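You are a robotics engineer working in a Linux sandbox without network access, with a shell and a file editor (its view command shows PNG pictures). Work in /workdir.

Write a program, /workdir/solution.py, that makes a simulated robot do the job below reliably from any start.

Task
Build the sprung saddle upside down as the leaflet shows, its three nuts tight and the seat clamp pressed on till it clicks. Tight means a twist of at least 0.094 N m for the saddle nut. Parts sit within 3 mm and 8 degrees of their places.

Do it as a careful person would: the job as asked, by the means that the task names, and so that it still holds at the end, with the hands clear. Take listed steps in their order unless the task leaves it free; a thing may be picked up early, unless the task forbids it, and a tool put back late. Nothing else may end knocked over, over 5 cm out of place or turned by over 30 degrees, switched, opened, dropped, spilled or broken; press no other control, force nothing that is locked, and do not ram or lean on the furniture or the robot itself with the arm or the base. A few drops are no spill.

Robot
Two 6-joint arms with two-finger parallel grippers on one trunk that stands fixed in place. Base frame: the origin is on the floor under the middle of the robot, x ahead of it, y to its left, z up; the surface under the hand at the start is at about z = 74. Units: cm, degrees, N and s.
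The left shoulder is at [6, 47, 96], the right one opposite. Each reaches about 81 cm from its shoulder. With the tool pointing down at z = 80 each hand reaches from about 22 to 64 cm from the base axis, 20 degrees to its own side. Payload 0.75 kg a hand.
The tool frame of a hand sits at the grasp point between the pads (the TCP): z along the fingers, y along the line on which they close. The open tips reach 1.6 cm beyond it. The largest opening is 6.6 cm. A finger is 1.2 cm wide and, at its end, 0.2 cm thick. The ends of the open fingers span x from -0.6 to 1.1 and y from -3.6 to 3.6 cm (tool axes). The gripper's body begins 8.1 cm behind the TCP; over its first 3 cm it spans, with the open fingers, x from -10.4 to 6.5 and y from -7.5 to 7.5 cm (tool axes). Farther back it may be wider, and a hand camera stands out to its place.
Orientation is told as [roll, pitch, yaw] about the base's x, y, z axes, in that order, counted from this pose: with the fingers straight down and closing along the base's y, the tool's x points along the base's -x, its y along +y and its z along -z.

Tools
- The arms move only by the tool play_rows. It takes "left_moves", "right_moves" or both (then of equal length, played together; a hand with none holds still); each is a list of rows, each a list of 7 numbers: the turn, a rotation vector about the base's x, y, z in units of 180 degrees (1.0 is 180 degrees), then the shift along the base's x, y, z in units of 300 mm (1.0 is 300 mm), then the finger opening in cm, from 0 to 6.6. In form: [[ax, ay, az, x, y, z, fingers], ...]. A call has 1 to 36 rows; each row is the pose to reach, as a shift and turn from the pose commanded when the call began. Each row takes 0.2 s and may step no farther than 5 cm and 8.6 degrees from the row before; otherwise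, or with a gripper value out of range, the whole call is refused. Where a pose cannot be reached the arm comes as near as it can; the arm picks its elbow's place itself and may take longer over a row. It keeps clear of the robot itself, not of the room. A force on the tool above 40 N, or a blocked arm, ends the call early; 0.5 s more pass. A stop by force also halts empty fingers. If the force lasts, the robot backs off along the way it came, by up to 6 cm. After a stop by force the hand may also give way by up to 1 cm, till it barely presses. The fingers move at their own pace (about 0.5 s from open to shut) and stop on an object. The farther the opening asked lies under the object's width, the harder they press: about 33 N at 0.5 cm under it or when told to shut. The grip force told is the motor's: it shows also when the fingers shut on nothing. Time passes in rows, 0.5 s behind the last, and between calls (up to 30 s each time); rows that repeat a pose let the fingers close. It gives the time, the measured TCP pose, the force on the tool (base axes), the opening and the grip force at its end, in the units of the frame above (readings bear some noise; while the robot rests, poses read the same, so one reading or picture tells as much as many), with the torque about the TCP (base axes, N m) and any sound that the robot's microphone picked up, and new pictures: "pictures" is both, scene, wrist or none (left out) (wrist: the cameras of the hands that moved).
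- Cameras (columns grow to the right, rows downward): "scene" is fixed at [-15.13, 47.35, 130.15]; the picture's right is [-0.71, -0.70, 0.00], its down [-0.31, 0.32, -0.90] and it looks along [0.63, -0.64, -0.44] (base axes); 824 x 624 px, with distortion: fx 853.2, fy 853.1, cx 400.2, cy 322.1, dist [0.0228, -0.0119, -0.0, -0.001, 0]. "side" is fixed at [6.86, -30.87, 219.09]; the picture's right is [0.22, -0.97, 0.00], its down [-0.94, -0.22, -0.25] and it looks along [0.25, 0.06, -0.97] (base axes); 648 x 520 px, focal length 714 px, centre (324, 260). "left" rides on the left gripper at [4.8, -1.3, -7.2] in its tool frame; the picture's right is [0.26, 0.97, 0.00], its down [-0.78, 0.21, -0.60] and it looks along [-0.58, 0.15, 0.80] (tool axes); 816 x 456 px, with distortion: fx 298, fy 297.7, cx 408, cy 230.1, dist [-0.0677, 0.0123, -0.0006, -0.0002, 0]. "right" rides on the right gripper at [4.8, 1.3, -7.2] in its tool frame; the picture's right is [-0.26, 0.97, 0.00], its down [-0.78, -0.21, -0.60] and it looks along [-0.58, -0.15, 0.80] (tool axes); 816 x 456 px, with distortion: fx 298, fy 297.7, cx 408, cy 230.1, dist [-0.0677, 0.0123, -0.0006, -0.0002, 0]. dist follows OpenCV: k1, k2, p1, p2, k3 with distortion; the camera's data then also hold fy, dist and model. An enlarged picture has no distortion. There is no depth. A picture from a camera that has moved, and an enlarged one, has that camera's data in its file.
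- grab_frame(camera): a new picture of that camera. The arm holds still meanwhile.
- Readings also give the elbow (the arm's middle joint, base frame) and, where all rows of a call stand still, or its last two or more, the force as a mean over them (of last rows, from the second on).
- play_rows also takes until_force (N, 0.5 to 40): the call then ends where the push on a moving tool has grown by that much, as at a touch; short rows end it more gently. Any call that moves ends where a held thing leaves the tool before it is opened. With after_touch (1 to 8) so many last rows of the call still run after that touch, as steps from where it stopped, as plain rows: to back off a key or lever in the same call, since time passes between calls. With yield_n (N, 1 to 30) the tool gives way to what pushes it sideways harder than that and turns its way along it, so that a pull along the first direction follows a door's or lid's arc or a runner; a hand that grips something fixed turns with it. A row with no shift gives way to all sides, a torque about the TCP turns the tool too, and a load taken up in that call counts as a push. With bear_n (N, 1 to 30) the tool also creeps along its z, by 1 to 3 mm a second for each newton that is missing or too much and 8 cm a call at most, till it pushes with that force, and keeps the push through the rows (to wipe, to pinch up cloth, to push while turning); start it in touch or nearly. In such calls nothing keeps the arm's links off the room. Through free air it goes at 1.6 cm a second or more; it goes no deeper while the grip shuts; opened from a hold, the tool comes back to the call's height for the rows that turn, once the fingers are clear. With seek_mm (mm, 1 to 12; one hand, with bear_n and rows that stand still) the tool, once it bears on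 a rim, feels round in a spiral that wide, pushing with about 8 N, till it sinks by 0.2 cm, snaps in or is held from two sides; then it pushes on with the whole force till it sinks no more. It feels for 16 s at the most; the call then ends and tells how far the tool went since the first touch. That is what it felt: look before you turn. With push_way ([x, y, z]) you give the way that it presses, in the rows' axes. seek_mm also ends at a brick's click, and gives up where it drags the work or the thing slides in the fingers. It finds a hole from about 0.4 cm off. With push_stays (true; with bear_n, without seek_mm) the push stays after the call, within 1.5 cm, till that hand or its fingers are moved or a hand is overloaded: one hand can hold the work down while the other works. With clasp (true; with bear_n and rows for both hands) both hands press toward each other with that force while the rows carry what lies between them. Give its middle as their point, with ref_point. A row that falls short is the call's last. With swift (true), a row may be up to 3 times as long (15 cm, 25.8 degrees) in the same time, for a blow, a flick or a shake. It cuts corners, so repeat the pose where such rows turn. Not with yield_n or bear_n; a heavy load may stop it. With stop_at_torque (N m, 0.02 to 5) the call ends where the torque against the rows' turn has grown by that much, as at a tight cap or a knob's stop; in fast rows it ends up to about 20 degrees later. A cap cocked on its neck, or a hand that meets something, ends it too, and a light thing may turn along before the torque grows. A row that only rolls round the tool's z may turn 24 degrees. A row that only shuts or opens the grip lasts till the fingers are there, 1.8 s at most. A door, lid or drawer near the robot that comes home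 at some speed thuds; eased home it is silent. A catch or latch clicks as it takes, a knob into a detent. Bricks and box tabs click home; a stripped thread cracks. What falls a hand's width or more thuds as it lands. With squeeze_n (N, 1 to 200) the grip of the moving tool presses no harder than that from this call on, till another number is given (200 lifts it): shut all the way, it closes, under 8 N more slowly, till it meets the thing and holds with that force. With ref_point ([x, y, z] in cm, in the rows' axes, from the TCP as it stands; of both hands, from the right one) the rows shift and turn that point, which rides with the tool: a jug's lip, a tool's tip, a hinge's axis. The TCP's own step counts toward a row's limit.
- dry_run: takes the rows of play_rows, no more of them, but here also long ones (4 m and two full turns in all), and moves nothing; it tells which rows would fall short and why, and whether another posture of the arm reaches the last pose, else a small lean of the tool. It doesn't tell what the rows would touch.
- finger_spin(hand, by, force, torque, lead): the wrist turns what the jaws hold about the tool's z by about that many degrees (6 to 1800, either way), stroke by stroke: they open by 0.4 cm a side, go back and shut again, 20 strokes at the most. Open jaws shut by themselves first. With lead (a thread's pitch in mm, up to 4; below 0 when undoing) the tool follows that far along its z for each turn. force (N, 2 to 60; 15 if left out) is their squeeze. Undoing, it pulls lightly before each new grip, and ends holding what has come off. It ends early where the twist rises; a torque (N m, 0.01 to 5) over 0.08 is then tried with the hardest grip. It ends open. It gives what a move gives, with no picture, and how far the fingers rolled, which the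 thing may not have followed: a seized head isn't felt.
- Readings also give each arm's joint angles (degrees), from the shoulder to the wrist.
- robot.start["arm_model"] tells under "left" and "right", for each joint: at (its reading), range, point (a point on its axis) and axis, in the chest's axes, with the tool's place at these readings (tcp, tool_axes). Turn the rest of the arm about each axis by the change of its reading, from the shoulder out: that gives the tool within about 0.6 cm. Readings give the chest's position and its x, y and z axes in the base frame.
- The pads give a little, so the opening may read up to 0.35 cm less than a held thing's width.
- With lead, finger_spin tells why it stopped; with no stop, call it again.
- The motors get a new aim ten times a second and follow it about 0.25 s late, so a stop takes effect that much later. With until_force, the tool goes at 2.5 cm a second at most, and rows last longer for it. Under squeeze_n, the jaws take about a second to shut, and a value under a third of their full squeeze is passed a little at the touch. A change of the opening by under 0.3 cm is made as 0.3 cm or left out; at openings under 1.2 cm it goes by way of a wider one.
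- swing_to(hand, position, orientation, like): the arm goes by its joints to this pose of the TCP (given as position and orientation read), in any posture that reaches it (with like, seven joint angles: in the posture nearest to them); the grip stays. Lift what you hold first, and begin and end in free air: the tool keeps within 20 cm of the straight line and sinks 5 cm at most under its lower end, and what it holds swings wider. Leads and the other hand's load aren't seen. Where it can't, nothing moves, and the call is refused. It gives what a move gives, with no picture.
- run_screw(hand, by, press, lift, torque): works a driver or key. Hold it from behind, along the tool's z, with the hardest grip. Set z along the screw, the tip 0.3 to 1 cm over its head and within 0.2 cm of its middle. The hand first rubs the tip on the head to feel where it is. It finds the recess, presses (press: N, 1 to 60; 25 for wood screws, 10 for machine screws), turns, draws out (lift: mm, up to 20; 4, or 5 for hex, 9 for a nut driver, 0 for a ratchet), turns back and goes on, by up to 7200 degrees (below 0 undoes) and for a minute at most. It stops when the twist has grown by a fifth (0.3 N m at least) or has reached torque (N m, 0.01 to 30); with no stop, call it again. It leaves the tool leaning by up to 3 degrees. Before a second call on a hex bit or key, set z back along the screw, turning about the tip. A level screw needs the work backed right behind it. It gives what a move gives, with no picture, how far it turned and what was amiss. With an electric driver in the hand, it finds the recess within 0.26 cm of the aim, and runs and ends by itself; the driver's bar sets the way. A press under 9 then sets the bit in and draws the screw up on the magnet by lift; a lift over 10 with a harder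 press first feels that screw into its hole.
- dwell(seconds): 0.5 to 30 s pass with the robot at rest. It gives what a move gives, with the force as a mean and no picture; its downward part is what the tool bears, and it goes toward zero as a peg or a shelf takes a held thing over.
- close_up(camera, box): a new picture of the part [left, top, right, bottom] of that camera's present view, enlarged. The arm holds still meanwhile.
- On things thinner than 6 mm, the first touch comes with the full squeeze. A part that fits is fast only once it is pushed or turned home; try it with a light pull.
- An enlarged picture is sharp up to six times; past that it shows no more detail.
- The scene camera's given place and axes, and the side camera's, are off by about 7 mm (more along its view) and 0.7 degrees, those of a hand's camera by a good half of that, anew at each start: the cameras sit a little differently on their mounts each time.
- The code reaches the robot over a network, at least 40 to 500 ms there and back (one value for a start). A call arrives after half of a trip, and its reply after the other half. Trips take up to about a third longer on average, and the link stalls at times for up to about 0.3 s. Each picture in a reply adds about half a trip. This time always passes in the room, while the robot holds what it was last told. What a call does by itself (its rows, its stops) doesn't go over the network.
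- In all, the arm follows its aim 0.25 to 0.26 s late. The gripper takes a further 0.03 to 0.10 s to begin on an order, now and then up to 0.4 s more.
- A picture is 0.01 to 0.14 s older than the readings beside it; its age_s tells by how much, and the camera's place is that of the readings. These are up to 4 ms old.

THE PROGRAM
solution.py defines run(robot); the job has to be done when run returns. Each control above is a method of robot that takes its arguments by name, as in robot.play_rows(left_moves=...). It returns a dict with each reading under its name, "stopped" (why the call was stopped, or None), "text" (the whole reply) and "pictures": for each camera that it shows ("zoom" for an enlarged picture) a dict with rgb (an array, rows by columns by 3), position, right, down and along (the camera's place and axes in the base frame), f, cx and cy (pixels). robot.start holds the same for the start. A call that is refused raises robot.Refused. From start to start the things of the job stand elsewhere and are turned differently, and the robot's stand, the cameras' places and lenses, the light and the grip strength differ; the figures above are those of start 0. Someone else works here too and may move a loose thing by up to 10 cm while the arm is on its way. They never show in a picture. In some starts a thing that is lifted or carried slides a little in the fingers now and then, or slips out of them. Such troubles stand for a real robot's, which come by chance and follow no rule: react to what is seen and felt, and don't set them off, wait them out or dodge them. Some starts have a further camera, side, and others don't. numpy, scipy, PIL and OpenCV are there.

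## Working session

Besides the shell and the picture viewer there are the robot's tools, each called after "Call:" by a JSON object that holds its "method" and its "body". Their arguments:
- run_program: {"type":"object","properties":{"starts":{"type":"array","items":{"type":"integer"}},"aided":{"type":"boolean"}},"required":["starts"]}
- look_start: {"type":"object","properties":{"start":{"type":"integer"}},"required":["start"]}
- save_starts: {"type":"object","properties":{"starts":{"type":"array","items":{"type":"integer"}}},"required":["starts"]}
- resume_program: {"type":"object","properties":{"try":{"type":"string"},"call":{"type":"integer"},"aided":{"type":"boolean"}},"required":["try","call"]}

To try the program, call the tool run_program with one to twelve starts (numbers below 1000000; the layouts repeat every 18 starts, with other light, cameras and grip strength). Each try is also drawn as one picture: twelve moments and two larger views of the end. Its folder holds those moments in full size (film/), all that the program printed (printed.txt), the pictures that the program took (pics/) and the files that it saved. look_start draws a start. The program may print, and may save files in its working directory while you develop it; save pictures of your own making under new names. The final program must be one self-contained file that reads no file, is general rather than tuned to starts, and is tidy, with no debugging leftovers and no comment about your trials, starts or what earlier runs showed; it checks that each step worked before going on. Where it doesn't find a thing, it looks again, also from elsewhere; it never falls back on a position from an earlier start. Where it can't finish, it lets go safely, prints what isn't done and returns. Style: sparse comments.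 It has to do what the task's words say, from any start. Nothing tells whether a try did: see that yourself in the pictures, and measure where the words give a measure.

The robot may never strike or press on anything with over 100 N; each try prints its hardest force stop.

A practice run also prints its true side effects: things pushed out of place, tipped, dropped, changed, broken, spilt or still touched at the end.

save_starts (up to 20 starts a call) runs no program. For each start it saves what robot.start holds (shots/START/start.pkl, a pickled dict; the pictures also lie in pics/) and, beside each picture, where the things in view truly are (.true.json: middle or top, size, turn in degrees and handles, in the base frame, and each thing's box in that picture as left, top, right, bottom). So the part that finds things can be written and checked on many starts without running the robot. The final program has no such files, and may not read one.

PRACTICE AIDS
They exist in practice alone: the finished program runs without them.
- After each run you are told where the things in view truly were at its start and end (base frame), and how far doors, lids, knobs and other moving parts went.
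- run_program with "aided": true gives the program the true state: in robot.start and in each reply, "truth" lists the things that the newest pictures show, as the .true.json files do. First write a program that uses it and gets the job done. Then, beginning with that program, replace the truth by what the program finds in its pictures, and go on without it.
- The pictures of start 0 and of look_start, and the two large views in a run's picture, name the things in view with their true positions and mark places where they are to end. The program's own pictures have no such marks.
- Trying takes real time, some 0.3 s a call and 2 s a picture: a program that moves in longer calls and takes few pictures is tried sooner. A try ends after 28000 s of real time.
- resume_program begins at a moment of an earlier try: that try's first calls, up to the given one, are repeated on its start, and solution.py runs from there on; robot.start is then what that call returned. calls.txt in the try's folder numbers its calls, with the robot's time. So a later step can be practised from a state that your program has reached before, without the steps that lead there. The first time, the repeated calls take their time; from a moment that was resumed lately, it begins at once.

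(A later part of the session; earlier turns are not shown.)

View /tmp/a.png

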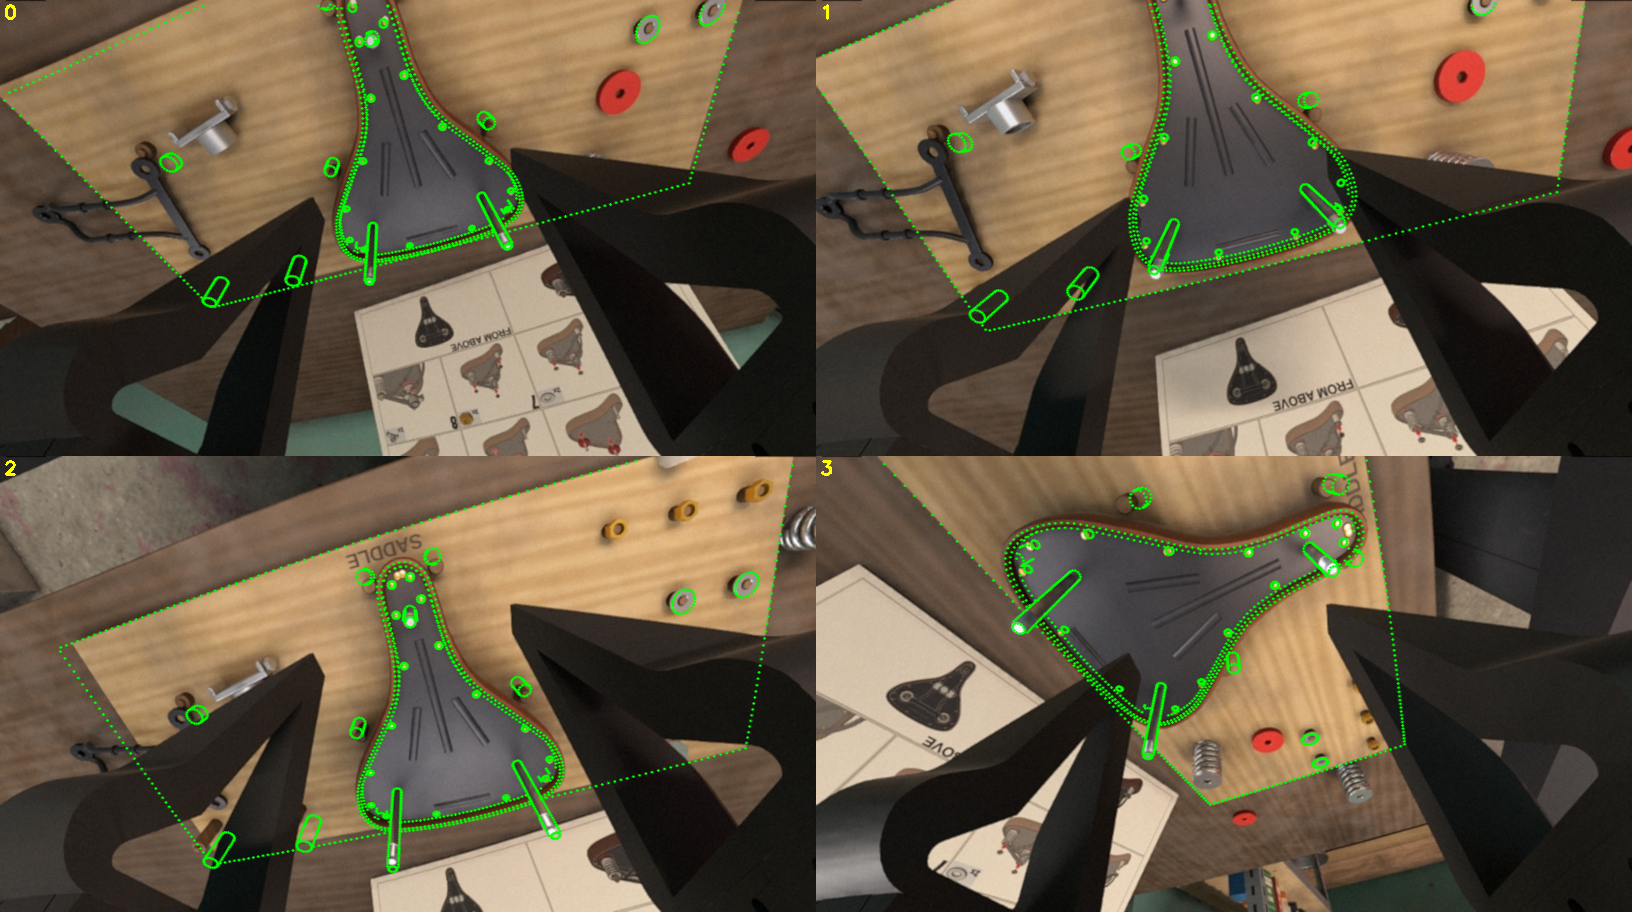

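```bash
cd /workdir; ls; ls src dev runs; wc -l src/*.py dev/*.py; cat src/a_base.py src/b_shape.py
```

```text
dev
pics
runs
shots
solution.py
src
start0
dev:
__pycache__
ba.py
cam0.py
geo1.py
kin0.py
lib.py
vw.py
x0.py

runs:
002_start0
003_start0
004_start1
004_start2
004_start3
004_start4
005_start0
005_start15

src:
a_base.py
b_shape.py
d_view.py
   78 src/a_base.py
  109 src/b_shape.py
  139 src/d_view.py
   38 dev/ba.py
   36 dev/cam0.py
   54 dev/geo1.py
   20 dev/kin0.py
   20 dev/lib.py
   16 dev/vw.py
   36 dev/x0.py
  546 total
"""Builds the sprung saddle: both hand cameras locate everything by fitting shape models to edges."""
import itertools

import cv2
import numpy as np
from scipy.spatial import ConvexHull
from scipy.spatial.transform import Rotation

cv2.setNumThreads(1)
X, Y, Z = np.eye(3)
DEG = np.pi / 180
norm = np.linalg.norm


class Trouble(Exception):
    """A step did not work out."""


def unit(v):
    v = np.asarray(v, float)
    return v / (norm(v, axis=-1, keepdims=True) + 1e-12)


def turn(vector):
    return Rotation.from_rotvec(vector).as_matrix()


def turn_vector(R):
    return Rotation.from_matrix(R).as_rotvec()


def pose(p=(0, 0, 0), R=None):
    T = np.eye(4)
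    T[:3, 3] = p
    if R is not None:
        T[:3, :3] = R
    return T


def spin(axis, degrees):
    return pose(R=turn(np.asarray(axis, float) * degrees * DEG))


def inv(T):
    return pose(-T[:3, 3] @ T[:3, :3], T[:3, :3].T)


def carry(T, points):
    return np.asarray(points, float) @ T[:3, :3].T + T[:3, 3]


def shifted(T, by):
    return pose(T[:3, 3] + by, T[:3, :3])


def nudged(T, twist, pivot):
    """T turned by twist[:3] about the pivot and shifted by twist[3:]."""
    R = turn(twist[:3])
    return pose(pivot - R @ pivot + twist[3:], R) @ T


def twist_between(A, B, pivot):
    D = B @ inv(A)
    return np.r_[turn_vector(D[:3, :3]), carry(D, pivot) - pivot]


def swing(a, b):
    """The shortest rotation that takes direction a to b."""
    return turn(unit(np.cross(a, b)) * np.arctan2(norm(np.cross(a, b)), np.dot(a, b)))


def angle(a, b):
    return np.arctan2(norm(np.cross(a, b)), np.dot(a, b)) / DEG


def stiffness(turn_sd, shift_sd):
    """Information matrix of a pose that is known to so many degrees and centimetres."""
    return np.diag(1 / np.r_[np.ones(3) * turn_sd * DEG, np.ones(3) * shift_sd] ** 2)


# ---------------------------------------------------------------- shapes

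class Shape:
    """Rods and convex blocks that hide what is behind them, with the edges that a camera sees."""

    def __init__(self, step):
        self.step = step
        self.rods, self.blocks = [], []
        self.lines, self.flanks = np.zeros((0, 7)), np.zeros((0, 8))

    def line(self, points, weight=1.0, closed=False, step=None):
        points = np.asarray(points, float)
        if closed:
            points = np.vstack([points, points[:1]])
        way = np.r_[0, np.cumsum(norm(np.diff(points, axis=0), axis=1))]
        n = max(1, round(way[-1] / (step or self.step)))
        at = (np.arange(n) + 0.5) * way[-1] / n
        k = np.searchsorted(way, at) - 1
        along = unit(points[k + 1] - points[k])
        rows = np.c_[points[k] + along * (at - way[k])[:, None], along, np.full(n, weight)]
        self.lines = np.vstack([self.lines, rows])
        return self

    def ring(self, centre, axis, r, weight=1.0):
        n = max(12, round(2 * np.pi * r / self.step))
        a = (np.arange(n) + 0.5) * 2 * np.pi / n
        u = unit(np.cross(axis, [0.37, 0.81, 0.45]))
        v = np.cross(unit(axis), u)
        c, s = np.cos(a)[:, None], np.sin(a)[:, None]
        self.lines = np.vstack([self.lines, np.c_[centre + r * (c * u + s * v), c * v - s * u, np.full(n, weight)]])
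        return self

    def rod(self, a, b, r, hole=0.0, rims=(1.0, 1.0), flank=1.0):
        a, b = np.asarray(a, float), np.asarray(b, float)
        axis = unit(b - a)
        self.rods.append((a, axis, norm(b - a), r))
        for end, weight in zip((a, b), rims):
            if weight:
                self.ring(end, axis, r, weight)
            if hole:
                self.ring(end, axis, hole)
        if flank:
            n = max(1, round(norm(b - a) / self.step))
            middles = a + np.outer((np.arange(n) + 0.5) / n, b - a)
            self.flanks = np.vstack([self.flanks, np.c_[middles, np.tile([*axis, r, flank], (n, 1))]])
        return self

    def block(self, corners):
        self.blocks.append(np.unique(np.round(ConvexHull(corners).equations, 5), axis=0))
        return self

    def prism(self, outline, by, weights=(1.0, 1.0, 1.0)):
        outline = np.asarray(outline, float)
        self.block(np.vstack([outline, outline + by]))
        for a, b in zip(outline, np.roll(outline, -1, 0)):
            for ends, weight in zip(((a, b), (a + by, b + by), (a, a + by)), weights):
                if weight:
                    self.line(ends, weight)
        return self

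    def box(self, low, high, weights=(1.0, 1.0, 1.0)):
        (x0, y0, z0), (x1, y1, z1) = low, high
        return self.prism([[x0, y0, z0], [x1, y0, z0], [x1, y1, z0], [x0, y1, z0]], Z * (z1 - z0), weights)

    def edges(self, eye):
        """Rows of point, tangent and weight, with the flanks of rods as seen from the eye."""
        middle, axis, r, weight = np.split(self.flanks, [3, 6, 7], axis=1)
        out = eye - middle
        out -= axis * (out * axis).sum(1, keepdims=True)
        lean = np.minimum(r / (norm(out, axis=1, keepdims=True) + 1e-9), 1)
        out = unit(out)
        side = np.cross(axis, out) * np.sqrt(1 - lean ** 2)
        return np.vstack([self.lines] + [np.c_[middle + r * (out * lean + s * side), axis, weight] for s in (1, -1)])

    def hides(self, points, eye, grow=-0.02):
        """Which points cannot be seen from the eye."""
        way = eye - points
        hidden = np.zeros(len(points), bool)
        for a, axis, length, r in self.rods:
            h, dh = (points - a) @ axis, way @ axis
            p, d = points - a - np.outer(h, axis), way - np.outer(dh, axis)
            A, B = (d * d).sum(1) + 1e-12, (p * d).sum(1)
            root = B * B - A * ((p * p).sum(1) - (r + grow) ** 2)
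            half = np.sqrt(np.maximum(root, 0))
            dh = np.where(abs(dh) < 1e-9, 1e-9, dh)
            t0, t1 = (-grow - h) / dh, (length + grow - h) / dh
            enter = np.maximum(np.maximum((-B - half) / A, np.minimum(t0, t1)), 0)
            leave = np.minimum(np.minimum((-B + half) / A, np.maximum(t0, t1)), 1)
            hidden |= (root > 0) & (enter < leave)
        for planes in self.blocks:
            rate = way @ planes[:, :3].T
            t = -(points @ planes[:, :3].T + planes[:, 3] - grow) / np.where(abs(rate) < 1e-9, 1e-9, rate)
            outward = rate > -1e-9
            hidden |= np.where(outward, 0, t).max(1, initial=0) < np.where(outward, t, 1).min(1, initial=1)
        return hidden

    def clearance(self, points):
        """Distance of each point from the shape, never overrated."""
        gap = np.full(points.shape[:-1], 99.0)
        for a, axis, length, r in self.rods:
            h = (points - a) @ axis
            out = np.sqrt(np.maximum(((points - a) ** 2).sum(-1) - h * h, 0)) - r
            end = np.maximum(-h, h - length)
            gap = np.minimum(gap, np.where((out > 0) & (end > 0), np.hypot(out, end), np.maximum(out, end)))
        for planes in self.blocks:
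            gap = np.minimum(gap, (points @ planes[:, :3].T + planes[:, 3]).max(-1))
        return gap
```

```bash
cd /workdir; cat src/d_view.py dev/lib.py dev/vw.py dev/x0.py dev/kin0.py
```

```text
# ---------------------------------------------------------------- pictures

class View:
    """A picture with its camera's pose T and the things (shape, pose) that may hide others."""

    def __init__(self, picture):
        self.rgb = picture["rgb"]
        u, _, v = np.linalg.svd(np.column_stack([picture["right"], picture["down"], picture["along"]]))
        self.T = pose(picture["position"], u @ v)
        self.f = np.array([picture["f"], picture.get("fy", picture["f"])])
        self.centre = np.array([picture["cx"], picture["cy"]])
        self.dist = np.zeros(5) if picture.get("dist") is None else np.asarray(picture["dist"], float)
        self.size = np.array(self.rgb.shape[1::-1])
        self.tone = np.sqrt(cv2.GaussianBlur(self.rgb.astype(np.float32), (0, 0), 0.7) + 8) * 20
        self.screens = []

    @property
    def eye(self):
        return self.T[:3, 3]

    def lens(self, x):
        k1, k2, p1, p2 = self.dist[:4]
        a, b = x[..., 0], x[..., 1]
        r = np.minimum(a * a + b * b, 4.0)
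        gain = 1 + r * (k1 + r * k2)
        bent = np.stack([a * gain + 2 * p1 * a * b + p2 * (r + 2 * a * a),
                         b * gain + 2 * p2 * a * b + p1 * (r + 2 * b * b)], -1)
        return bent * self.f + self.centre

    def pixel(self, points):
        p = (points - self.eye) @ self.T[:3, :3]
        return self.lens(p[..., :2] / np.maximum(p[..., 2:], 1e-3))

    def ray(self, pixels):
        x = (pixels - self.centre) / self.f
        for _ in range(12):
            x = x + (pixels - self.lens(x)) / self.f
        return np.concatenate([x, np.ones_like(x[..., :1])], -1) @ self.T[:3, :3].T

    def at_height(self, pixels, z):
        ray = self.ray(np.asarray(pixels, float))
        return self.eye + ray * (z - self.eye[2]) / np.minimum(ray[..., 2:], -1e-3)

    def inside(self, pixels, margin=3):
        return ((pixels > margin) & (pixels < self.size - 1 - margin)).all(-1)

    def sees(self, points, grow=0.05):
        seen = self.inside(self.pixel(points))
        for shape, T in self.screens:
            back = inv(T)
            seen[seen] = ~shape.hides(carry(back, points[seen]), carry(back, self.eye), grow)
        return seen

    def outline(self, things):
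        """The visible edge samples of things: points, tangents, weights."""
        rows = []
        for shape, T in things:
            e = shape.edges(carry(inv(T), self.eye))
            rows.append(np.c_[carry(T, e[:, :3]), e[:, 3:6] @ T[:3, :3].T, e[:, 6]])
        rows = np.vstack(rows)
        rows = rows[self.sees(rows[:, :3])]
        for shape, T in things:
            back = inv(T)
            rows = rows[~shape.hides(carry(back, rows[:, :3]), carry(back, self.eye))]
        return rows[:, :3], rows[:, 3:6], rows[:, 6]

    def normals(self, points, tangents):
        at = self.pixel(points)
        along = unit(self.pixel(points + 0.01 * tangents) - at)
        return at, np.stack([-along[..., 1], along[..., 0]], -1)

    def probe(self, at, normal, reach):
        """Offsets and strengths of the three clearest edges that cross each normal."""
        steps = np.arange(-reach - 2, reach + 3)
        along = normal[:, ::-1] * [1, -1]
        strips = []
        for side in (-1.2, 0, 1.2):
            grid = ((at + side * along)[:, None] + steps[:, None] * normal[:, None]).astype(np.float32)
            strips.append(cv2.remap(self.tone, grid[..., 0], grid[..., 1], cv2.INTER_LINEAR,
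                                    borderMode=cv2.BORDER_REPLICATE))
        mean = sum(strips) / 3
        slope = norm(mean[:, 2:] - mean[:, :-2], axis=2) / 2
        skew = norm(strips[2] - strips[0], axis=2)[:, 2:-2] / 2.4
        before, mid, after = slope[:, :-2], slope[:, 1:-1], slope[:, 2:]
        strength = np.where((mid > before) & (mid >= after), np.maximum(mid - 1.5 * skew, 0), 0)
        offset = steps[2:-2] + np.clip(0.5 * (before - after) / np.minimum(before - 2 * mid + after, -1e-6), -0.5, 0.5)
        best = np.argsort(-strength, axis=1)[:, :3]
        return np.take_along_axis(offset, best, 1), np.take_along_axis(strength, best, 1)


def clearness(strength):
    return strength ** 2 / (strength ** 2 + 6.0 ** 2)


class Fit:
    """Moves things together until their edges lie on those of the pictures.

    prior is the information on the twist about the pivot; reaches are the search widths in pixels.
    """

    def __init__(self, views, things, pivot, prior, reaches=(12, 6, 3, 3), start=None):
        self.twist = np.zeros(6) if start is None else np.array(start, float)
        self.pivot, self.score, self.count = pivot, 0.0, 0
        self.info = np.zeros((6, 6))
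        for reach in reaches:
            rows = [self.measure(view, things, reach) for view in views]
            J, offset, strength, weight = (np.concatenate(a) for a in zip(*rows))
            self.count = len(J)
            if self.count < 8:
                self.score = 0.0
                return
            step = np.zeros(6)
            for width in np.geomspace(reach * 0.6, max(reach * 0.2, 0.6), 5):
                miss = offset - (J @ step)[:, None]
                vote = clearness(strength) / (1 + (miss / width) ** 2) ** 2
                pick = vote.argmax(1)[:, None]
                target, w = (np.take_along_axis(a, pick, 1)[:, 0] for a in (offset, vote))
                w = w * weight / (4 * width ** 2)
                self.info = (J.T * w) @ J
                step = np.linalg.solve(self.info + prior, (J.T * w) @ target - prior @ self.twist)
            self.twist = twist_between(np.eye(4), nudged(self.move, step, pivot + self.twist[3:]), pivot)
            miss = offset - (J @ step)[:, None]
            self.score = np.average((clearness(strength) * np.exp(-(miss / 1.5) ** 2)).max(1), weights=weight)

    @property
    def move(self):
        return nudged(np.eye(4), self.twist, self.pivot)

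    def measure(self, view, things, reach):
        move = self.move
        points, tangents, weight = view.outline([(shape, move @ T) for shape, T in things])
        if not len(points):
            return np.zeros((0, 6)), np.zeros((0, 3)), np.zeros((0, 3)), weight
        at, normal = view.normals(points, tangents)
        pull = np.stack([((view.pixel(points + 0.01 * axis) - at) * normal).sum(1) / 0.01 for axis in (X, Y, Z)], 1)
        J = np.c_[np.cross(points - self.pivot - self.twist[3:], pull), pull]
        return (J, *view.probe(at, normal, reach), weight)
import glob,os,json,pickle,sys
os.environ.setdefault('OPENBLAS_NUM_THREADS','1')
for _f in sorted(glob.glob('/workdir/src/*.py')): exec(compile(open(_f).read(),_f,'exec'))
sys.path.insert(0,'/workdir/dev')
from vw import load,sheet
np.set_printoptions(precision=2,suppress=True,linewidth=200)
def draw(v,things,im=None,col=(0,255,0),k=1):
    if im is None:
        im=v.rgb.copy() if k==1 else cv2.resize(v.rgb,None,fx=k,fy=k,interpolation=cv2.INTER_CUBIC)
    P,T,W=v.outline(things)
    for p in v.pixel(P): cv2.circle(im,tuple(int(round(16*((a+.5)*k-.5))) for a in p),12,col,-1,cv2.LINE_AA,4)
    return im
def top(v,z,x0,x1,y0,y1,res,T=None):
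    xs=np.arange(x1,x0,-res); ys=np.arange(y1,y0,-res)
    G=np.stack([*np.meshgrid(xs,ys,indexing='ij'),np.full((len(xs),len(ys)),z)],-1)
    if T is not None: G=carry(T,G)
    g=v.pixel(G).astype(np.float32)
    return cv2.remap(v.rgb,g[...,0],g[...,1],cv2.INTER_CUBIC)
def pic(run,n,cam):
    b=f'/workdir/runs/{run}/pics/{n:03d}_{cam}'; p=json.load(open(b+'.json')); p['rgb']=cv2.imread(b+'.png')[:,:,::-1].copy(); return p
import pickle, cv2, numpy as np
def load(run):
    L=pickle.load(open(f'/workdir/runs/{run}/log.pkl','rb'))
    for e in L:
        for p in e['r']['pictures'].values(): p['rgb']=cv2.imdecode(p['rgb'],1)
    return L
def sheet(ims,cols,out,w=None,labels=None):
    if w: ims=[cv2.resize(i,(w,int(i.shape[0]*w/i.shape[1])),interpolation=cv2.INTER_AREA if w<i.shape[1] else cv2.INTER_CUBIC) for i in ims]
    H=max(i.shape[0] for i in ims); W=max(i.shape[1] for i in ims)
    rows=(len(ims)+cols-1)//cols
    c=np.zeros((rows*H,cols*W,3),np.uint8)
    for k,i in enumerate(ims):
        i=np.ascontiguousarray(i[:,:,::-1]) if i.ndim==3 else cv2.cvtColor(i,cv2.COLOR_GRAY2BGR)
        cv2.putText(i,str(labels[k] if labels else k),(4,18),0,0.6,(0,255,255),2)
        c[k//cols*H:k//cols*H+i.shape[0],k%cols*W:k%cols*W+i.shape[1]]=i
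    cv2.imwrite(out,c)
import numpy as np, pickle, cv2, time, os
from scipy.spatial.transform import Rotation as Rot
R0=np.diag([-1.,1,-1])
def rpy(r,p,y): return Rot.from_euler('xyz',[r,p,y],degrees=True).as_matrix()@R0
class X:
    def __init__(s,robot):
        s.r=robot; s.last=robot.start; s.log=[]
        s.cmd={h:[np.array(s.last[h+'_position'],float),rpy(*s.last[h+'_orientation']),6.6] for h in('left','right')}
        s.keep('start',robot.start)
    def keep(s,tag,r,**k):
        d={a:b for a,b in r.items() if a!='pictures'}
        d['pictures']={c:dict(p,rgb=cv2.imencode('.png',p['rgb'])[1]) for c,p in (r.get('pictures') or {}).items()}
        s.log.append(dict(tag=tag,r=d,cmd={h:[np.copy(x) for x in v] for h,v in s.cmd.items()},**k))
        if 'left_position' in r: s.last=r
    def save(s): pickle.dump(s.log,open('log.pkl','wb'))
    def rows(s,h,poses,tag='',**kw):
        p0,Q0,_=s.cmd[h]
        rows=[[*(Rot.from_matrix(Q@Q0.T).as_rotvec()/np.pi),*((np.array(p)-p0)/30),o] for p,Q,o in poses]
        r=s.r.play_rows(**{h+'_moves':[[float(x) for x in w] for w in rows]},**kw)
        s.cmd[h]=[np.array(poses[-1][0],float),poses[-1][1],poses[-1][2]]
        s.keep(tag,r,hand=h); return r
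    def go(s,h,p=None,Q=None,o=None,hold=2,step=3.0,tag='',**kw):
        p0,Q0,o0=s.cmd[h]
        p=p0 if p is None else np.array(p,float); Q=Q0 if Q is None else Q; o=o0 if o is None else o
        w=Rot.from_matrix(Q@Q0.T).as_rotvec()
        n=max(1,int(np.ceil(max(np.linalg.norm(p-p0)/step,np.degrees(np.linalg.norm(w))/8))))
        P=[(p0+(p-p0)*i/n,Rot.from_rotvec(w*i/n).as_matrix()@Q0,o) for i in range(1,n+1)]+[(p,Q,o)]*hold
        while len(P)>36: s.rows(h,P[:30]); P=P[30:]
        return s.rows(h,P,tag=tag,**kw)
    def pic(s,cam,tag=''):
        r=s.r.grab_frame(camera=cam); s.keep(tag,r,hand=cam); return r['pictures'][cam]
    def zoom(s,cam,box,tag=''):
        r=s.r.close_up(camera=cam,box=box); s.keep(tag,r,hand=cam); return r['pictures']['zoom']
    def show(s,h):
        r=s.last; p=np.array(r[h+'_position']); Q=rpy(*r[h+'_orientation'])
        print(h,'t',r['t'],'p',p,'err',np.round(p-s.cmd[h][0],2),np.round(np.degrees(Rot.from_matrix(Q@s.cmd[h][1].T).as_rotvec()),1),'q',r[h+'_joint angles'],'F',r[h+'_ft_force'],'o',r[h+'_opening'],r[h+'_finger_force'],r['stopped'])
import numpy as np
from scipy.spatial.transform import Rotation as Rot
L1,L2,L3,E0=30.58,30.0,19.98,np.radians(78.77)
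def rx(a): c,s=np.cos(a),np.sin(a); return np.array([[1,0,0],[0,c,-s],[0,s,c]])
def ry(a): c,s=np.cos(a),np.sin(a); return np.array([[c,0,s],[0,1,0],[-s,0,c]])
def rz(a): c,s=np.cos(a),np.sin(a); return np.array([[c,-s,0],[s,c,0],[0,0,1]])
TOOL=np.array([[0,0,1.],[0,1,0],[-1,0,0]])
def base(h): return np.array([6,47. if h=='left' else -47.,96])
def fk(h,q):
    q=np.radians(q); A=rz(q[0]); B=A@ry(q[1]-E0); C=A@ry(q[1]+q[2]-np.pi/2); D=C@rx(q[3])@ry(q[4])@rx(q[5])
    return base(h)+L1*B[:,0]+L2*C[:,0]+L3*D[:,0], D@TOOL
def ik(h,p,Q):
    w=p-L3*Q[:,2]-base(h); a=np.arctan2(w[1],w[0]); r=np.hypot(w[0],w[1]); d=np.hypot(r,w[2])
    e1=np.arctan2(w[2],r)+np.arccos((L1**2+d*d-L2**2)/(2*L1*d)); e2=np.arctan2(w[2],r)-np.arccos((L2**2+d*d-L1**2)/(2*L2*d))
    M=(rz(a)@ry(-e2)).T@Q@TOOL.T
    return np.degrees([a,E0-e1,np.pi/2-e2-(E0-e1),np.arctan2(M[1,0],-M[2,0]),np.arccos(M[0,0]),np.arctan2(M[0,1],M[0,2])])
def jr(h,r):
    q=np.array(r[h+'_joint angles'])[[0,1,3,4,5,6]]; 
    if h=='left': q[[0,3,5]]*=-1
    return q
```

```bash
cd /workdir; cat dev/ba.py dev/geo1.py; cat solution.py
```

```text
from lib import *
def ba(build,p,sd,views,place,reaches=(6,4,3,3),pose_sd=(3,2),verbose=True,groups=None):
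    """build(p)->list of (shape,T); place[i]= pose of the things for view i (group)."""
    p=np.array(p,float); p0=p.copy(); n=len(p)
    groups=list(range(len(views))) if groups is None else groups; G=max(groups)+1
    for reach in reaches:
        th=build(p); dth=[build(p+1e-4*e) for e in np.eye(n)]
        def ed(th,v,M):
            out=[]
            for s,T in th:
                T=M@T; e=s.edges(carry(inv(T),v.eye)); out.append(np.c_[carry(T,e[:,:3]),e[:,3:6]@T[:3,:3].T,e[:,6]])
            return np.vstack(out)
        Js,Os,Ss,Ws,Vi=[],[],[],[],[]; piv={}
        for i,v in enumerate(views):
            g=groups[i]; M=place[g]; e=ed(th,v,M); ok=v.sees(e[:,:3])
            for s,T in th:
                b=inv(M@T); ok&=~s.hides(carry(b,e[:,:3]),carry(b,v.eye))
            if ok.sum()<5: continue
            P,Tn,W=e[ok,:3],e[ok,3:6],e[ok,6]; at,nr=v.normals(P,Tn)
            pull=np.stack([((v.pixel(P+0.01*a)-at)*nr).sum(1)/0.01 for a in(X,Y,Z)],1)
            J=np.zeros((len(P),n+6*G),np.float32); piv.setdefault(g,P.mean(0))
            for k in range(n):
                e2=ed(dth[k],v,M)
                if len(e2)==len(e): J[:,k]=((e2[ok,:3]-P)*pull).sum(1)/1e-4
            J[:,n+6*g:n+6*g+6]=np.c_[np.cross(P-piv[g],pull),pull]
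            o,s=v.probe(at,nr,reach); Js.append(J);Os.append(o);Ss.append(s);Ws.append(W);Vi.append(np.full(len(P),i))
        J,O,S,W,Vi=map(np.concatenate,(Js,Os,Ss,Ws,Vi)); step=np.zeros(n+6*G)
        pr=np.r_[1/np.asarray(sd,float)**2,np.tile(np.diag(stiffness(*pose_sd)),G)]; cur=np.r_[p-p0,np.zeros(6*G)]
        for width in np.geomspace(reach*.6,max(reach*.2,.6),5):
            miss=O-(J@step)[:,None]; vote=clearness(S)/(1+(miss/width)**2)**2; k=vote.argmax(1)[:,None]
            t,w=(np.take_along_axis(a,k,1)[:,0] for a in(O,vote)); w=w*W/width**2
            H=(J.T*w)@J+np.diag(pr); step=np.linalg.solve(H,(J.T*w)@t-pr*cur)
        p+=step[:n]
        for g in piv: place[g]=nudged(place[g],step[n+6*g:n+6*g+6],piv[g])
        miss=O-(J@step)[:,None]; sc=(clearness(S)*np.exp(-(miss/1.5)**2)).max(1)
        if verbose: print('reach',reach,'score',round(np.average(sc,weights=W),3))
    if verbose: print('views',np.array([sc[Vi==i].mean() if (Vi==i).any() else 0 for i in range(len(views))]))
    return p,np.sqrt(np.diag(np.linalg.inv(H)))[:n]
from ba import *
from scipy.interpolate import CubicSpline
def cv(L): L=np.array(L,float); return np.c_[7+(194-L[:,1])*.0398,(328.3-L[:,0])*.0398]
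RIV=cv([(222,103),(399,100),(121,133),(523,127),(107,187),(548,171),(152,285),(518,265),(241,395),(433,372),(292,517),(369,495),(303,612),(356,596),(312,655),(348,651)])
RIM=cv([(328.3,84),(260,86),(190,92),(140,103),(108,125),(94,160),(97,200),(113,245),(145,290),(185,340),(225,390),(255,435),(274,485),(282,540),(285,600),(289,645),(303,668),(328.3,677)])
def loop(H):
    F=np.vstack([H,(H*[1,-1])[-2::-1]]); F[-1]=F[0]; s=np.r_[0,np.cumsum(norm(np.diff(F,axis=0),axis=1)**.5)]
    c=CubicSpline(s,F,bc_type='periodic'); return c,s
c,s=loop(RIM); NR=unit(c(s[:len(RIM)],1))[:,::-1]*[1,-1]
names=['plate','rivz','rivr','stud_y','rear_x','nose_x','top','ntop','tipr','cham','rimz','rimw','sadx','sady','studr','pegx1','pegy1','pegx2','pegy2','pegx3','pegy3','pegz','pegr','tx','ty1','ty2','tz','sx','sy','sz','tr','nutz']
P0=np.r_[[77.9,0.03,0.27,5.8,7,-9,86.1,83.1,0.3,0.1,78.8,0.3,0,1,0.4,10.6,8.7,0.3,7.75,-12.3,2.7,76.9,0.55, 11,-16.2,-27.8,78.5,-5,-22,75.7,0.8,76.3],RIV.ravel(),np.zeros(len(RIM))]
SD=np.r_[np.full(len(names),.5),np.full(RIV.size,.2),np.full(len(RIM),.2)]; SD[names.index('rear_x')]=1e-4; SD[names.index('top')]=.05
def build(p):
    d=dict(zip(names,p)); k=len(names); riv=p[k:k+RIV.size].reshape(-1,2); rim=RIM+NR*p[k+RIV.size:,None]
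    s=Shape(0.2)
    for r in riv: s.ring(np.r_[r,d['plate']+d['rivz']],Z,d['rivr'])
    for x,y,z in((d['rear_x'],d['stud_y'],d['top']),(d['rear_x'],-d['stud_y'],d['top']),(d['nose_x'],0,d['ntop'])):
        s.rod((x,y,d['plate']),(x,y,z-d['cham']),d['studr'],rims=(0.5,0),flank=.5).ring(np.array([x,y,z]),Z,d['tipr'])
    c,t=loop(rim); u=np.linspace(0,t[-1],161)[:-1]; I=c(u); N=unit(c(u,1))[:,::-1]*[1,-1]
    def at(o,z): return np.c_[I+N*o,np.full(len(I),z)]
    s.line(at(0,d['plate']),closed=True,step=.4).line(at(0,d['rimz']),closed=True,step=.4).line(at(d['rimw'],d['rimz']),.5,closed=True,step=.4)
    for i in range(0,160,4):
        j=(i+4)%160; s.block([at(o,z)[q] for o,z in((0.05,d['plate']),(0.05,d['rimz']),(d['rimw'],d['rimz']),(0.6,76.5)) for q in(i,j)])
    s.block([[x,y*g,z] for x,y in((11,6),(8,9.3),(5,8.5),(-2.5,3)) for g in(1,-1) for z in(75.5,77.5)]).block([[x,y*g,z] for x,y in((-2,2.3),(-12,1.5)) for g in(1,-1) for z in(75.5,77.5)])
    b=Shape(0.25); b.block([[x,y,z] for x in(-15,15) for y in(-32.5,32.5) for z in(74,74.9)]); b.line([[-15,-32.5,74.9],[15,-32.5,74.9],[15,32.5,74.9],[-15,32.5,74.9]],closed=True,step=.7)
    for i in'123':
        for g in(1,-1): b.rod((d['pegx'+i],1+g*d['pegy'+i],74.9),(d['pegx'+i],1+g*d['pegy'+i],d['pegz']),d['pegr'],rims=(1,.5))
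    for x,y,z in((d['tx'],d['ty1'],d['tz']),(d['tx'],d['ty2'],d['tz']),(d['sx'],d['sy'],d['sz'])): b.rod((x,y,74.9),(x,y,z),d['tr'])
    for y in (23.5,29): b.ring(np.array([-3.5,y,75.9]),Z,1.0)
    return [(s,pose((d['sadx'],d['sady'],0))),(b,np.eye(4))]
def coarse(v,th,B):
    best=None; things=[(s,B@T) for s,T in th]
    P,Tn,W=v.outline(things); at,nr=v.normals(P,Tn)
    gx,gy=[cv2.Sobel(cv2.GaussianBlur(v.tone,(0,0),1.5*v.f[0]/298),cv2.CV_32F,a,1-a,scale=1/8) for a in(1,0)]
    C=[]
    for a in np.arange(-8,8.1,.6):
      for b in np.arange(-8,8.1,.6):
        for cc in(-2,0,2):
          tw=np.r_[np.array([a,b,cc])*DEG,0,0,0]; q=v.pixel(carry(nudged(np.eye(4),tw,v.eye),P[::2])); ok=v.inside(q); q=q[ok].round().astype(int); n=nr[::2][ok]
          g=norm(gx[q[:,1],q[:,0]]*n[:,:1]+gy[q[:,1],q[:,0]]*n[:,1:],axis=1); g2=norm(gx[q[:,1],q[:,0]]*n[:,1:]-gy[q[:,1],q[:,0]]*n[:,:1],axis=1)
          C.append((np.sum(np.clip(g-g2,-5,5)),tw))
    C.sort(key=lambda c:-c[0]); k=int(round(v.f[0]/298))
    fits=[Fit([v],things,v.eye,stiffness(5,1),(10*k,7*k,5*k,3),start=tw) for _,tw in C[:4]]
    return max(fits,key=lambda f:f.score)
if __name__=='__main__':
    th=build(P0); views=[];place=[]
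    for run,B in(('005_start0',(44.5,-22,0)),('005_start15',(39.5,-17,0))):
        L=load(run)
        for i,e in enumerate(L):
            if e['tag']=='view':
                v=View(e['r']['pictures']['right']); f=coarse(v,th,pose(B)); print(i,f.twist[:3]/DEG,f.twist[3:],round(f.score,2))
                z=View(L[i+1]['r']['pictures']['zoom']); views+=[v,z]; place+=[f.move@pose(B)]*2
    pickle.dump((views,place),open('/tmp/geo1.pkl','wb'))
    sheet([draw(v,[(s,M@T) for s,T in th]) for v,M in list(zip(views,place))[0:8:2]],2,'/tmp/a.png')
import sys,os,time; sys.path.insert(0,'/workdir/dev')
from x0 import *
def run(robot):
    x=X(robot); T={}
    for t in robot.start['truth']: T.setdefault(t['name'],[]).append(t)
    S=np.array(T['saddle top'][0]['centre']); S[2]=0
    x.go('left',[30,35,104],rpy(0,0,0))
    h='right'
    def zoomat(cam,P,z,tag):
        p=x.last_pic[cam]; d=np.array(P)-p['position']; u=p['cx']+p['f']*(d@p['right'])/(d@p['along']); v=p['cy']+p['f']*(d@p['down'])/(d@p['along'])
        H,W=p['rgb'].shape[:2]; w,hh=W/z/2,H/z/2; u=np.clip(u,w,W-w); v=np.clip(v,hh,H-hh)
        x.zoom(cam,[int(u-w),int(v-hh),int(u+w),int(v+hh)],tag)
    x.last_pic=dict(robot.start['pictures'])
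    for p,a in [([-4,0,96],(0,0,0)),([3,0,94],(0,15,0)),([-8,0,94],(0,15,0)),([-2,-3,94],(0,0,80)),([-2,3,94],(0,0,-80)),([-2,-6,94],(0,0,45)),([0,6,94],(0,0,-45)),([-2,0,96],(0,0,-120)),([-2,0,96],(0,0,150))]:
        x.go(h,S+p,rpy(*a),6.6); x.pic(h,'view'); x.zoom(h,[204,0,612,228],'viewz')
    x.go(h,[36,-35,100],rpy(0,0,0))
    for name,z,dz in(('rail frame',1.7,15),('seat clamp',4,11)):
        C=np.array(T[name][0]['centre'])
        for yaw,pitch in((0,15),(80,10),(-80,10),(-150,0),(150,0),(0,-15)):
            Q=rpy(0,0,yaw)@Rot.from_euler('y',-pitch,degrees=True).as_matrix()
            x.go(h,C+[0,0,dz]-Q[:,0]*0,Q,6.6); x.last_pic[h]=x.pic(h,name); zoomat(h,C,z,name+'z')
    x.go(h,[30,-20,108],rpy(0,0,0))
    for cam in('scene','side'):
        zoomat(cam,T['rail frame'][0]['centre'],5,cam+'z'); zoomat(cam,T['seat clamp'][0]['centre'],6,cam+'z'); zoomat(cam,S+[0,0,80],3.5,cam+'z')
    x.save()
```

View /workdir/start0/pics/000_scene.png

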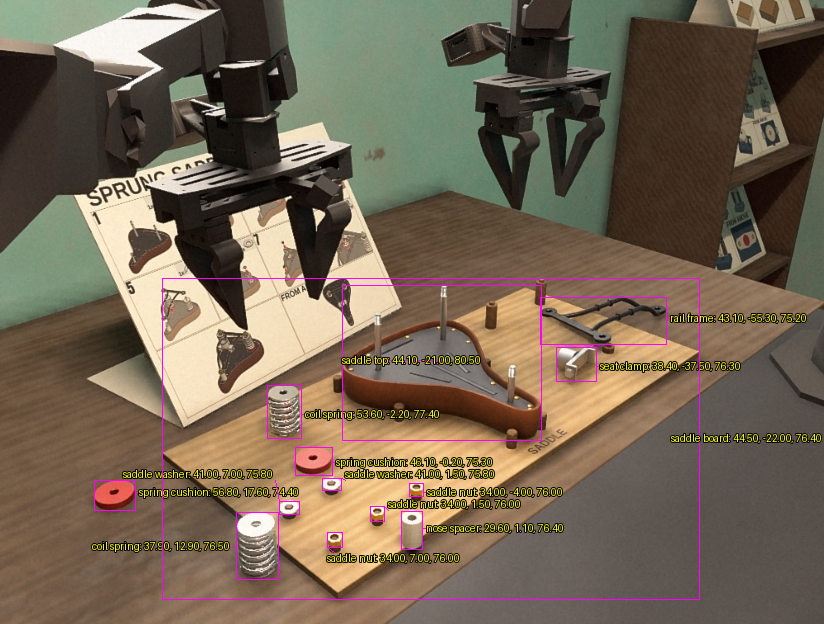

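View /workdir/start0/pics/000_right.png

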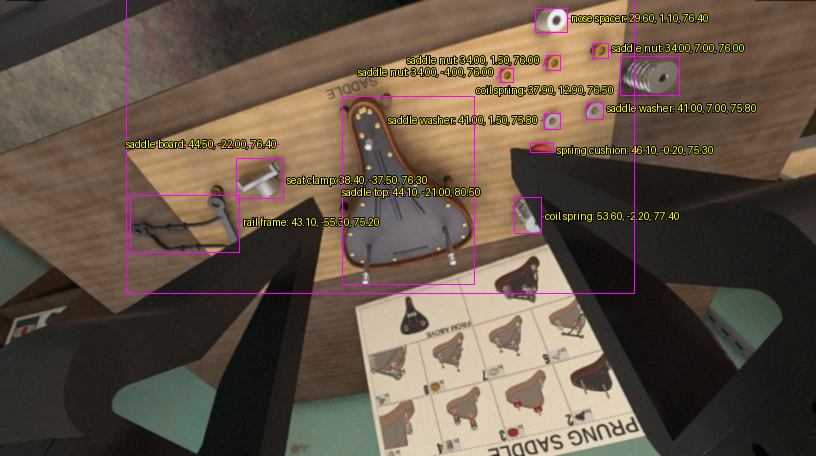

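```bash
cd /workdir; ls /tmp/*.pkl; ls runs/005_start0/pics | head -80; cat shots/0/pics/000_side.true.json | head -c 3500
```

```text
/tmp/geo1.pkl
000_left.json
000_left.png
000_right.json
000_right.png
000_scene.json
000_scene.png
000_side.json
000_side.png
003_right.json
003_right.png
005_zoom.json
005_zoom.png
007_right.json
007_right.png
008_zoom.json
008_zoom.png
011_right.json
011_right.png
012_zoom.json
012_zoom.png
014_right.json
014_right.png
015_zoom.json
015_zoom.png
019_right.json
019_right.png
020_zoom.json
020_zoom.png
023_right.json
023_right.png
024_zoom.json
024_zoom.png
026_right.json
026_right.png
027_zoom.json
027_zoom.png
030_right.json
030_right.png
031_zoom.json
031_zoom.png
034_right.json
034_right.png
035_zoom.json
035_zoom.png
038_right.json
038_right.png
040_zoom.json
040_zoom.png
042_right.json
042_right.png
043_zoom.json
043_zoom.png
046_right.json
046_right.png
047_zoom.json
047_zoom.png
049_right.json
049_right.png
050_zoom.json
050_zoom.png
052_right.json
052_right.png
053_zoom.json
053_zoom.png
056_right.json
056_right.png
057_zoom.json
057_zoom.png
059_right.json
059_right.png
060_zoom.json
060_zoom.png
063_right.json
063_right.png
064_zoom.json
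064_zoom.png
066_right.json
066_right.png
067_zoom.json
067_zoom.png
{"time_s": 0.0, "things": [{"name": "spring cushion", "centre": [56.8, 17.6, 74.4], "size": [4.0, 4.0, 0.8], "yaw": 20.0, "tilt": 0, "foot_top_z": [74.0, 74.8], "box": [142, 148, 161, 167]}, {"name": "coil spring", "centre": [37.9, 12.9, 76.5], "size": [3.6, 3.6, 5.0], "yaw": 81.0, "tilt": 0, "foot_top_z": [74.0, 79.0], "box": [134, 231, 156, 253]}, {"name": "saddle washer", "centre": [41.0, 7.0, 75.8], "size": [2.0, 2.0, 0.2], "yaw": -90.0, "tilt": 0, "foot_top_z": [75.7, 75.9], "box": [173, 231, 183, 240]}, {"name": "spring cushion", "centre": [46.1, -0.2, 75.3], "size": [4.0, 4.0, 0.8], "yaw": 178.0, "tilt": 0, "foot_top_z": [74.9, 75.7], "box": [208, 211, 228, 230]}, {"name": "coil spring", "centre": [53.6, -2.2, 77.4], "size": [3.6, 3.6, 5.0], "yaw": -112.0, "tilt": 0, "foot_top_z": [74.9, 79.9], "box": [226, 174, 245, 198]}, {"name": "saddle washer", "centre": [41.0, 1.5, 75.8], "size": [2.0, 2.0, 0.2], "yaw": -90.0, "tilt": 0, "foot_top_z": [75.7, 75.9], "box": [199, 236, 208, 246]}, {"name": "nose spacer", "centre": [29.6, 1.1, 76.4], "size": [2.0, 2.0, 3.0], "yaw": 64.0, "tilt": 0, "foot_top_z": [74.9, 77.9], "box": [184, 287, 196, 300]}, {"name": "rail frame", "centre": [43.1, -55.3, 75.2], "size": [14.0, 18.4, 3.8], "yaw": -15.0, "tilt": 7, "foot_top_z": [71.9, 78.4], "box": [422, 244, 516, 317]}, {"name": "saddle nut", "centre": [34.0, 7.0, 76.0], "size": [1.3, 1.5, 0.6], "yaw": -90.0, "tilt": 0, "foot_top_z": [75.7, 76.3], "box": [164, 263, 172, 271]}, {"name": "saddle nut", "centre": [34.0, 1.5, 76.0], "size": [1.3, 1.5, 0.6], "yaw": -90.0, "tilt": 0, "foot_top_z": [75.7, 76.3], "box": [190, 269, 198, 277]}, {"name": "saddle nut", "centre": [34.0, -4.0, 76.0], "size": [1.3, 1.5, 0.6], "yaw":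 -90.0, "tilt": 0, "foot_top_z": [75.7, 76.3]}, {"name": "seat clamp", "centre": [38.4, -37.5, 76.3], "size": [7.0, 2.9, 3.5], "yaw": 100.0, "tilt": 90, "foot_top_z": [74.9, 77.8], "box": [368, 284, 403, 304]}, {"name": "saddle top", "centre": [44.1, -21.0, 80.5], "size": [19.9, 24.9, 11.2], "yaw": -90.0, "tilt": 0, "foot_top_z": [74.9, 86.1], "box": [278, 186, 370, 287]}, {"name": "saddle board", "centre": [44.5, -22.0, 76.4], "size": [65.0, 30.0, 4.9], "yaw": -90.0, "tilt": 0, "foot_top_z": [74.0, 78.9], "box": [147, 153, 484, 356]}]}
```

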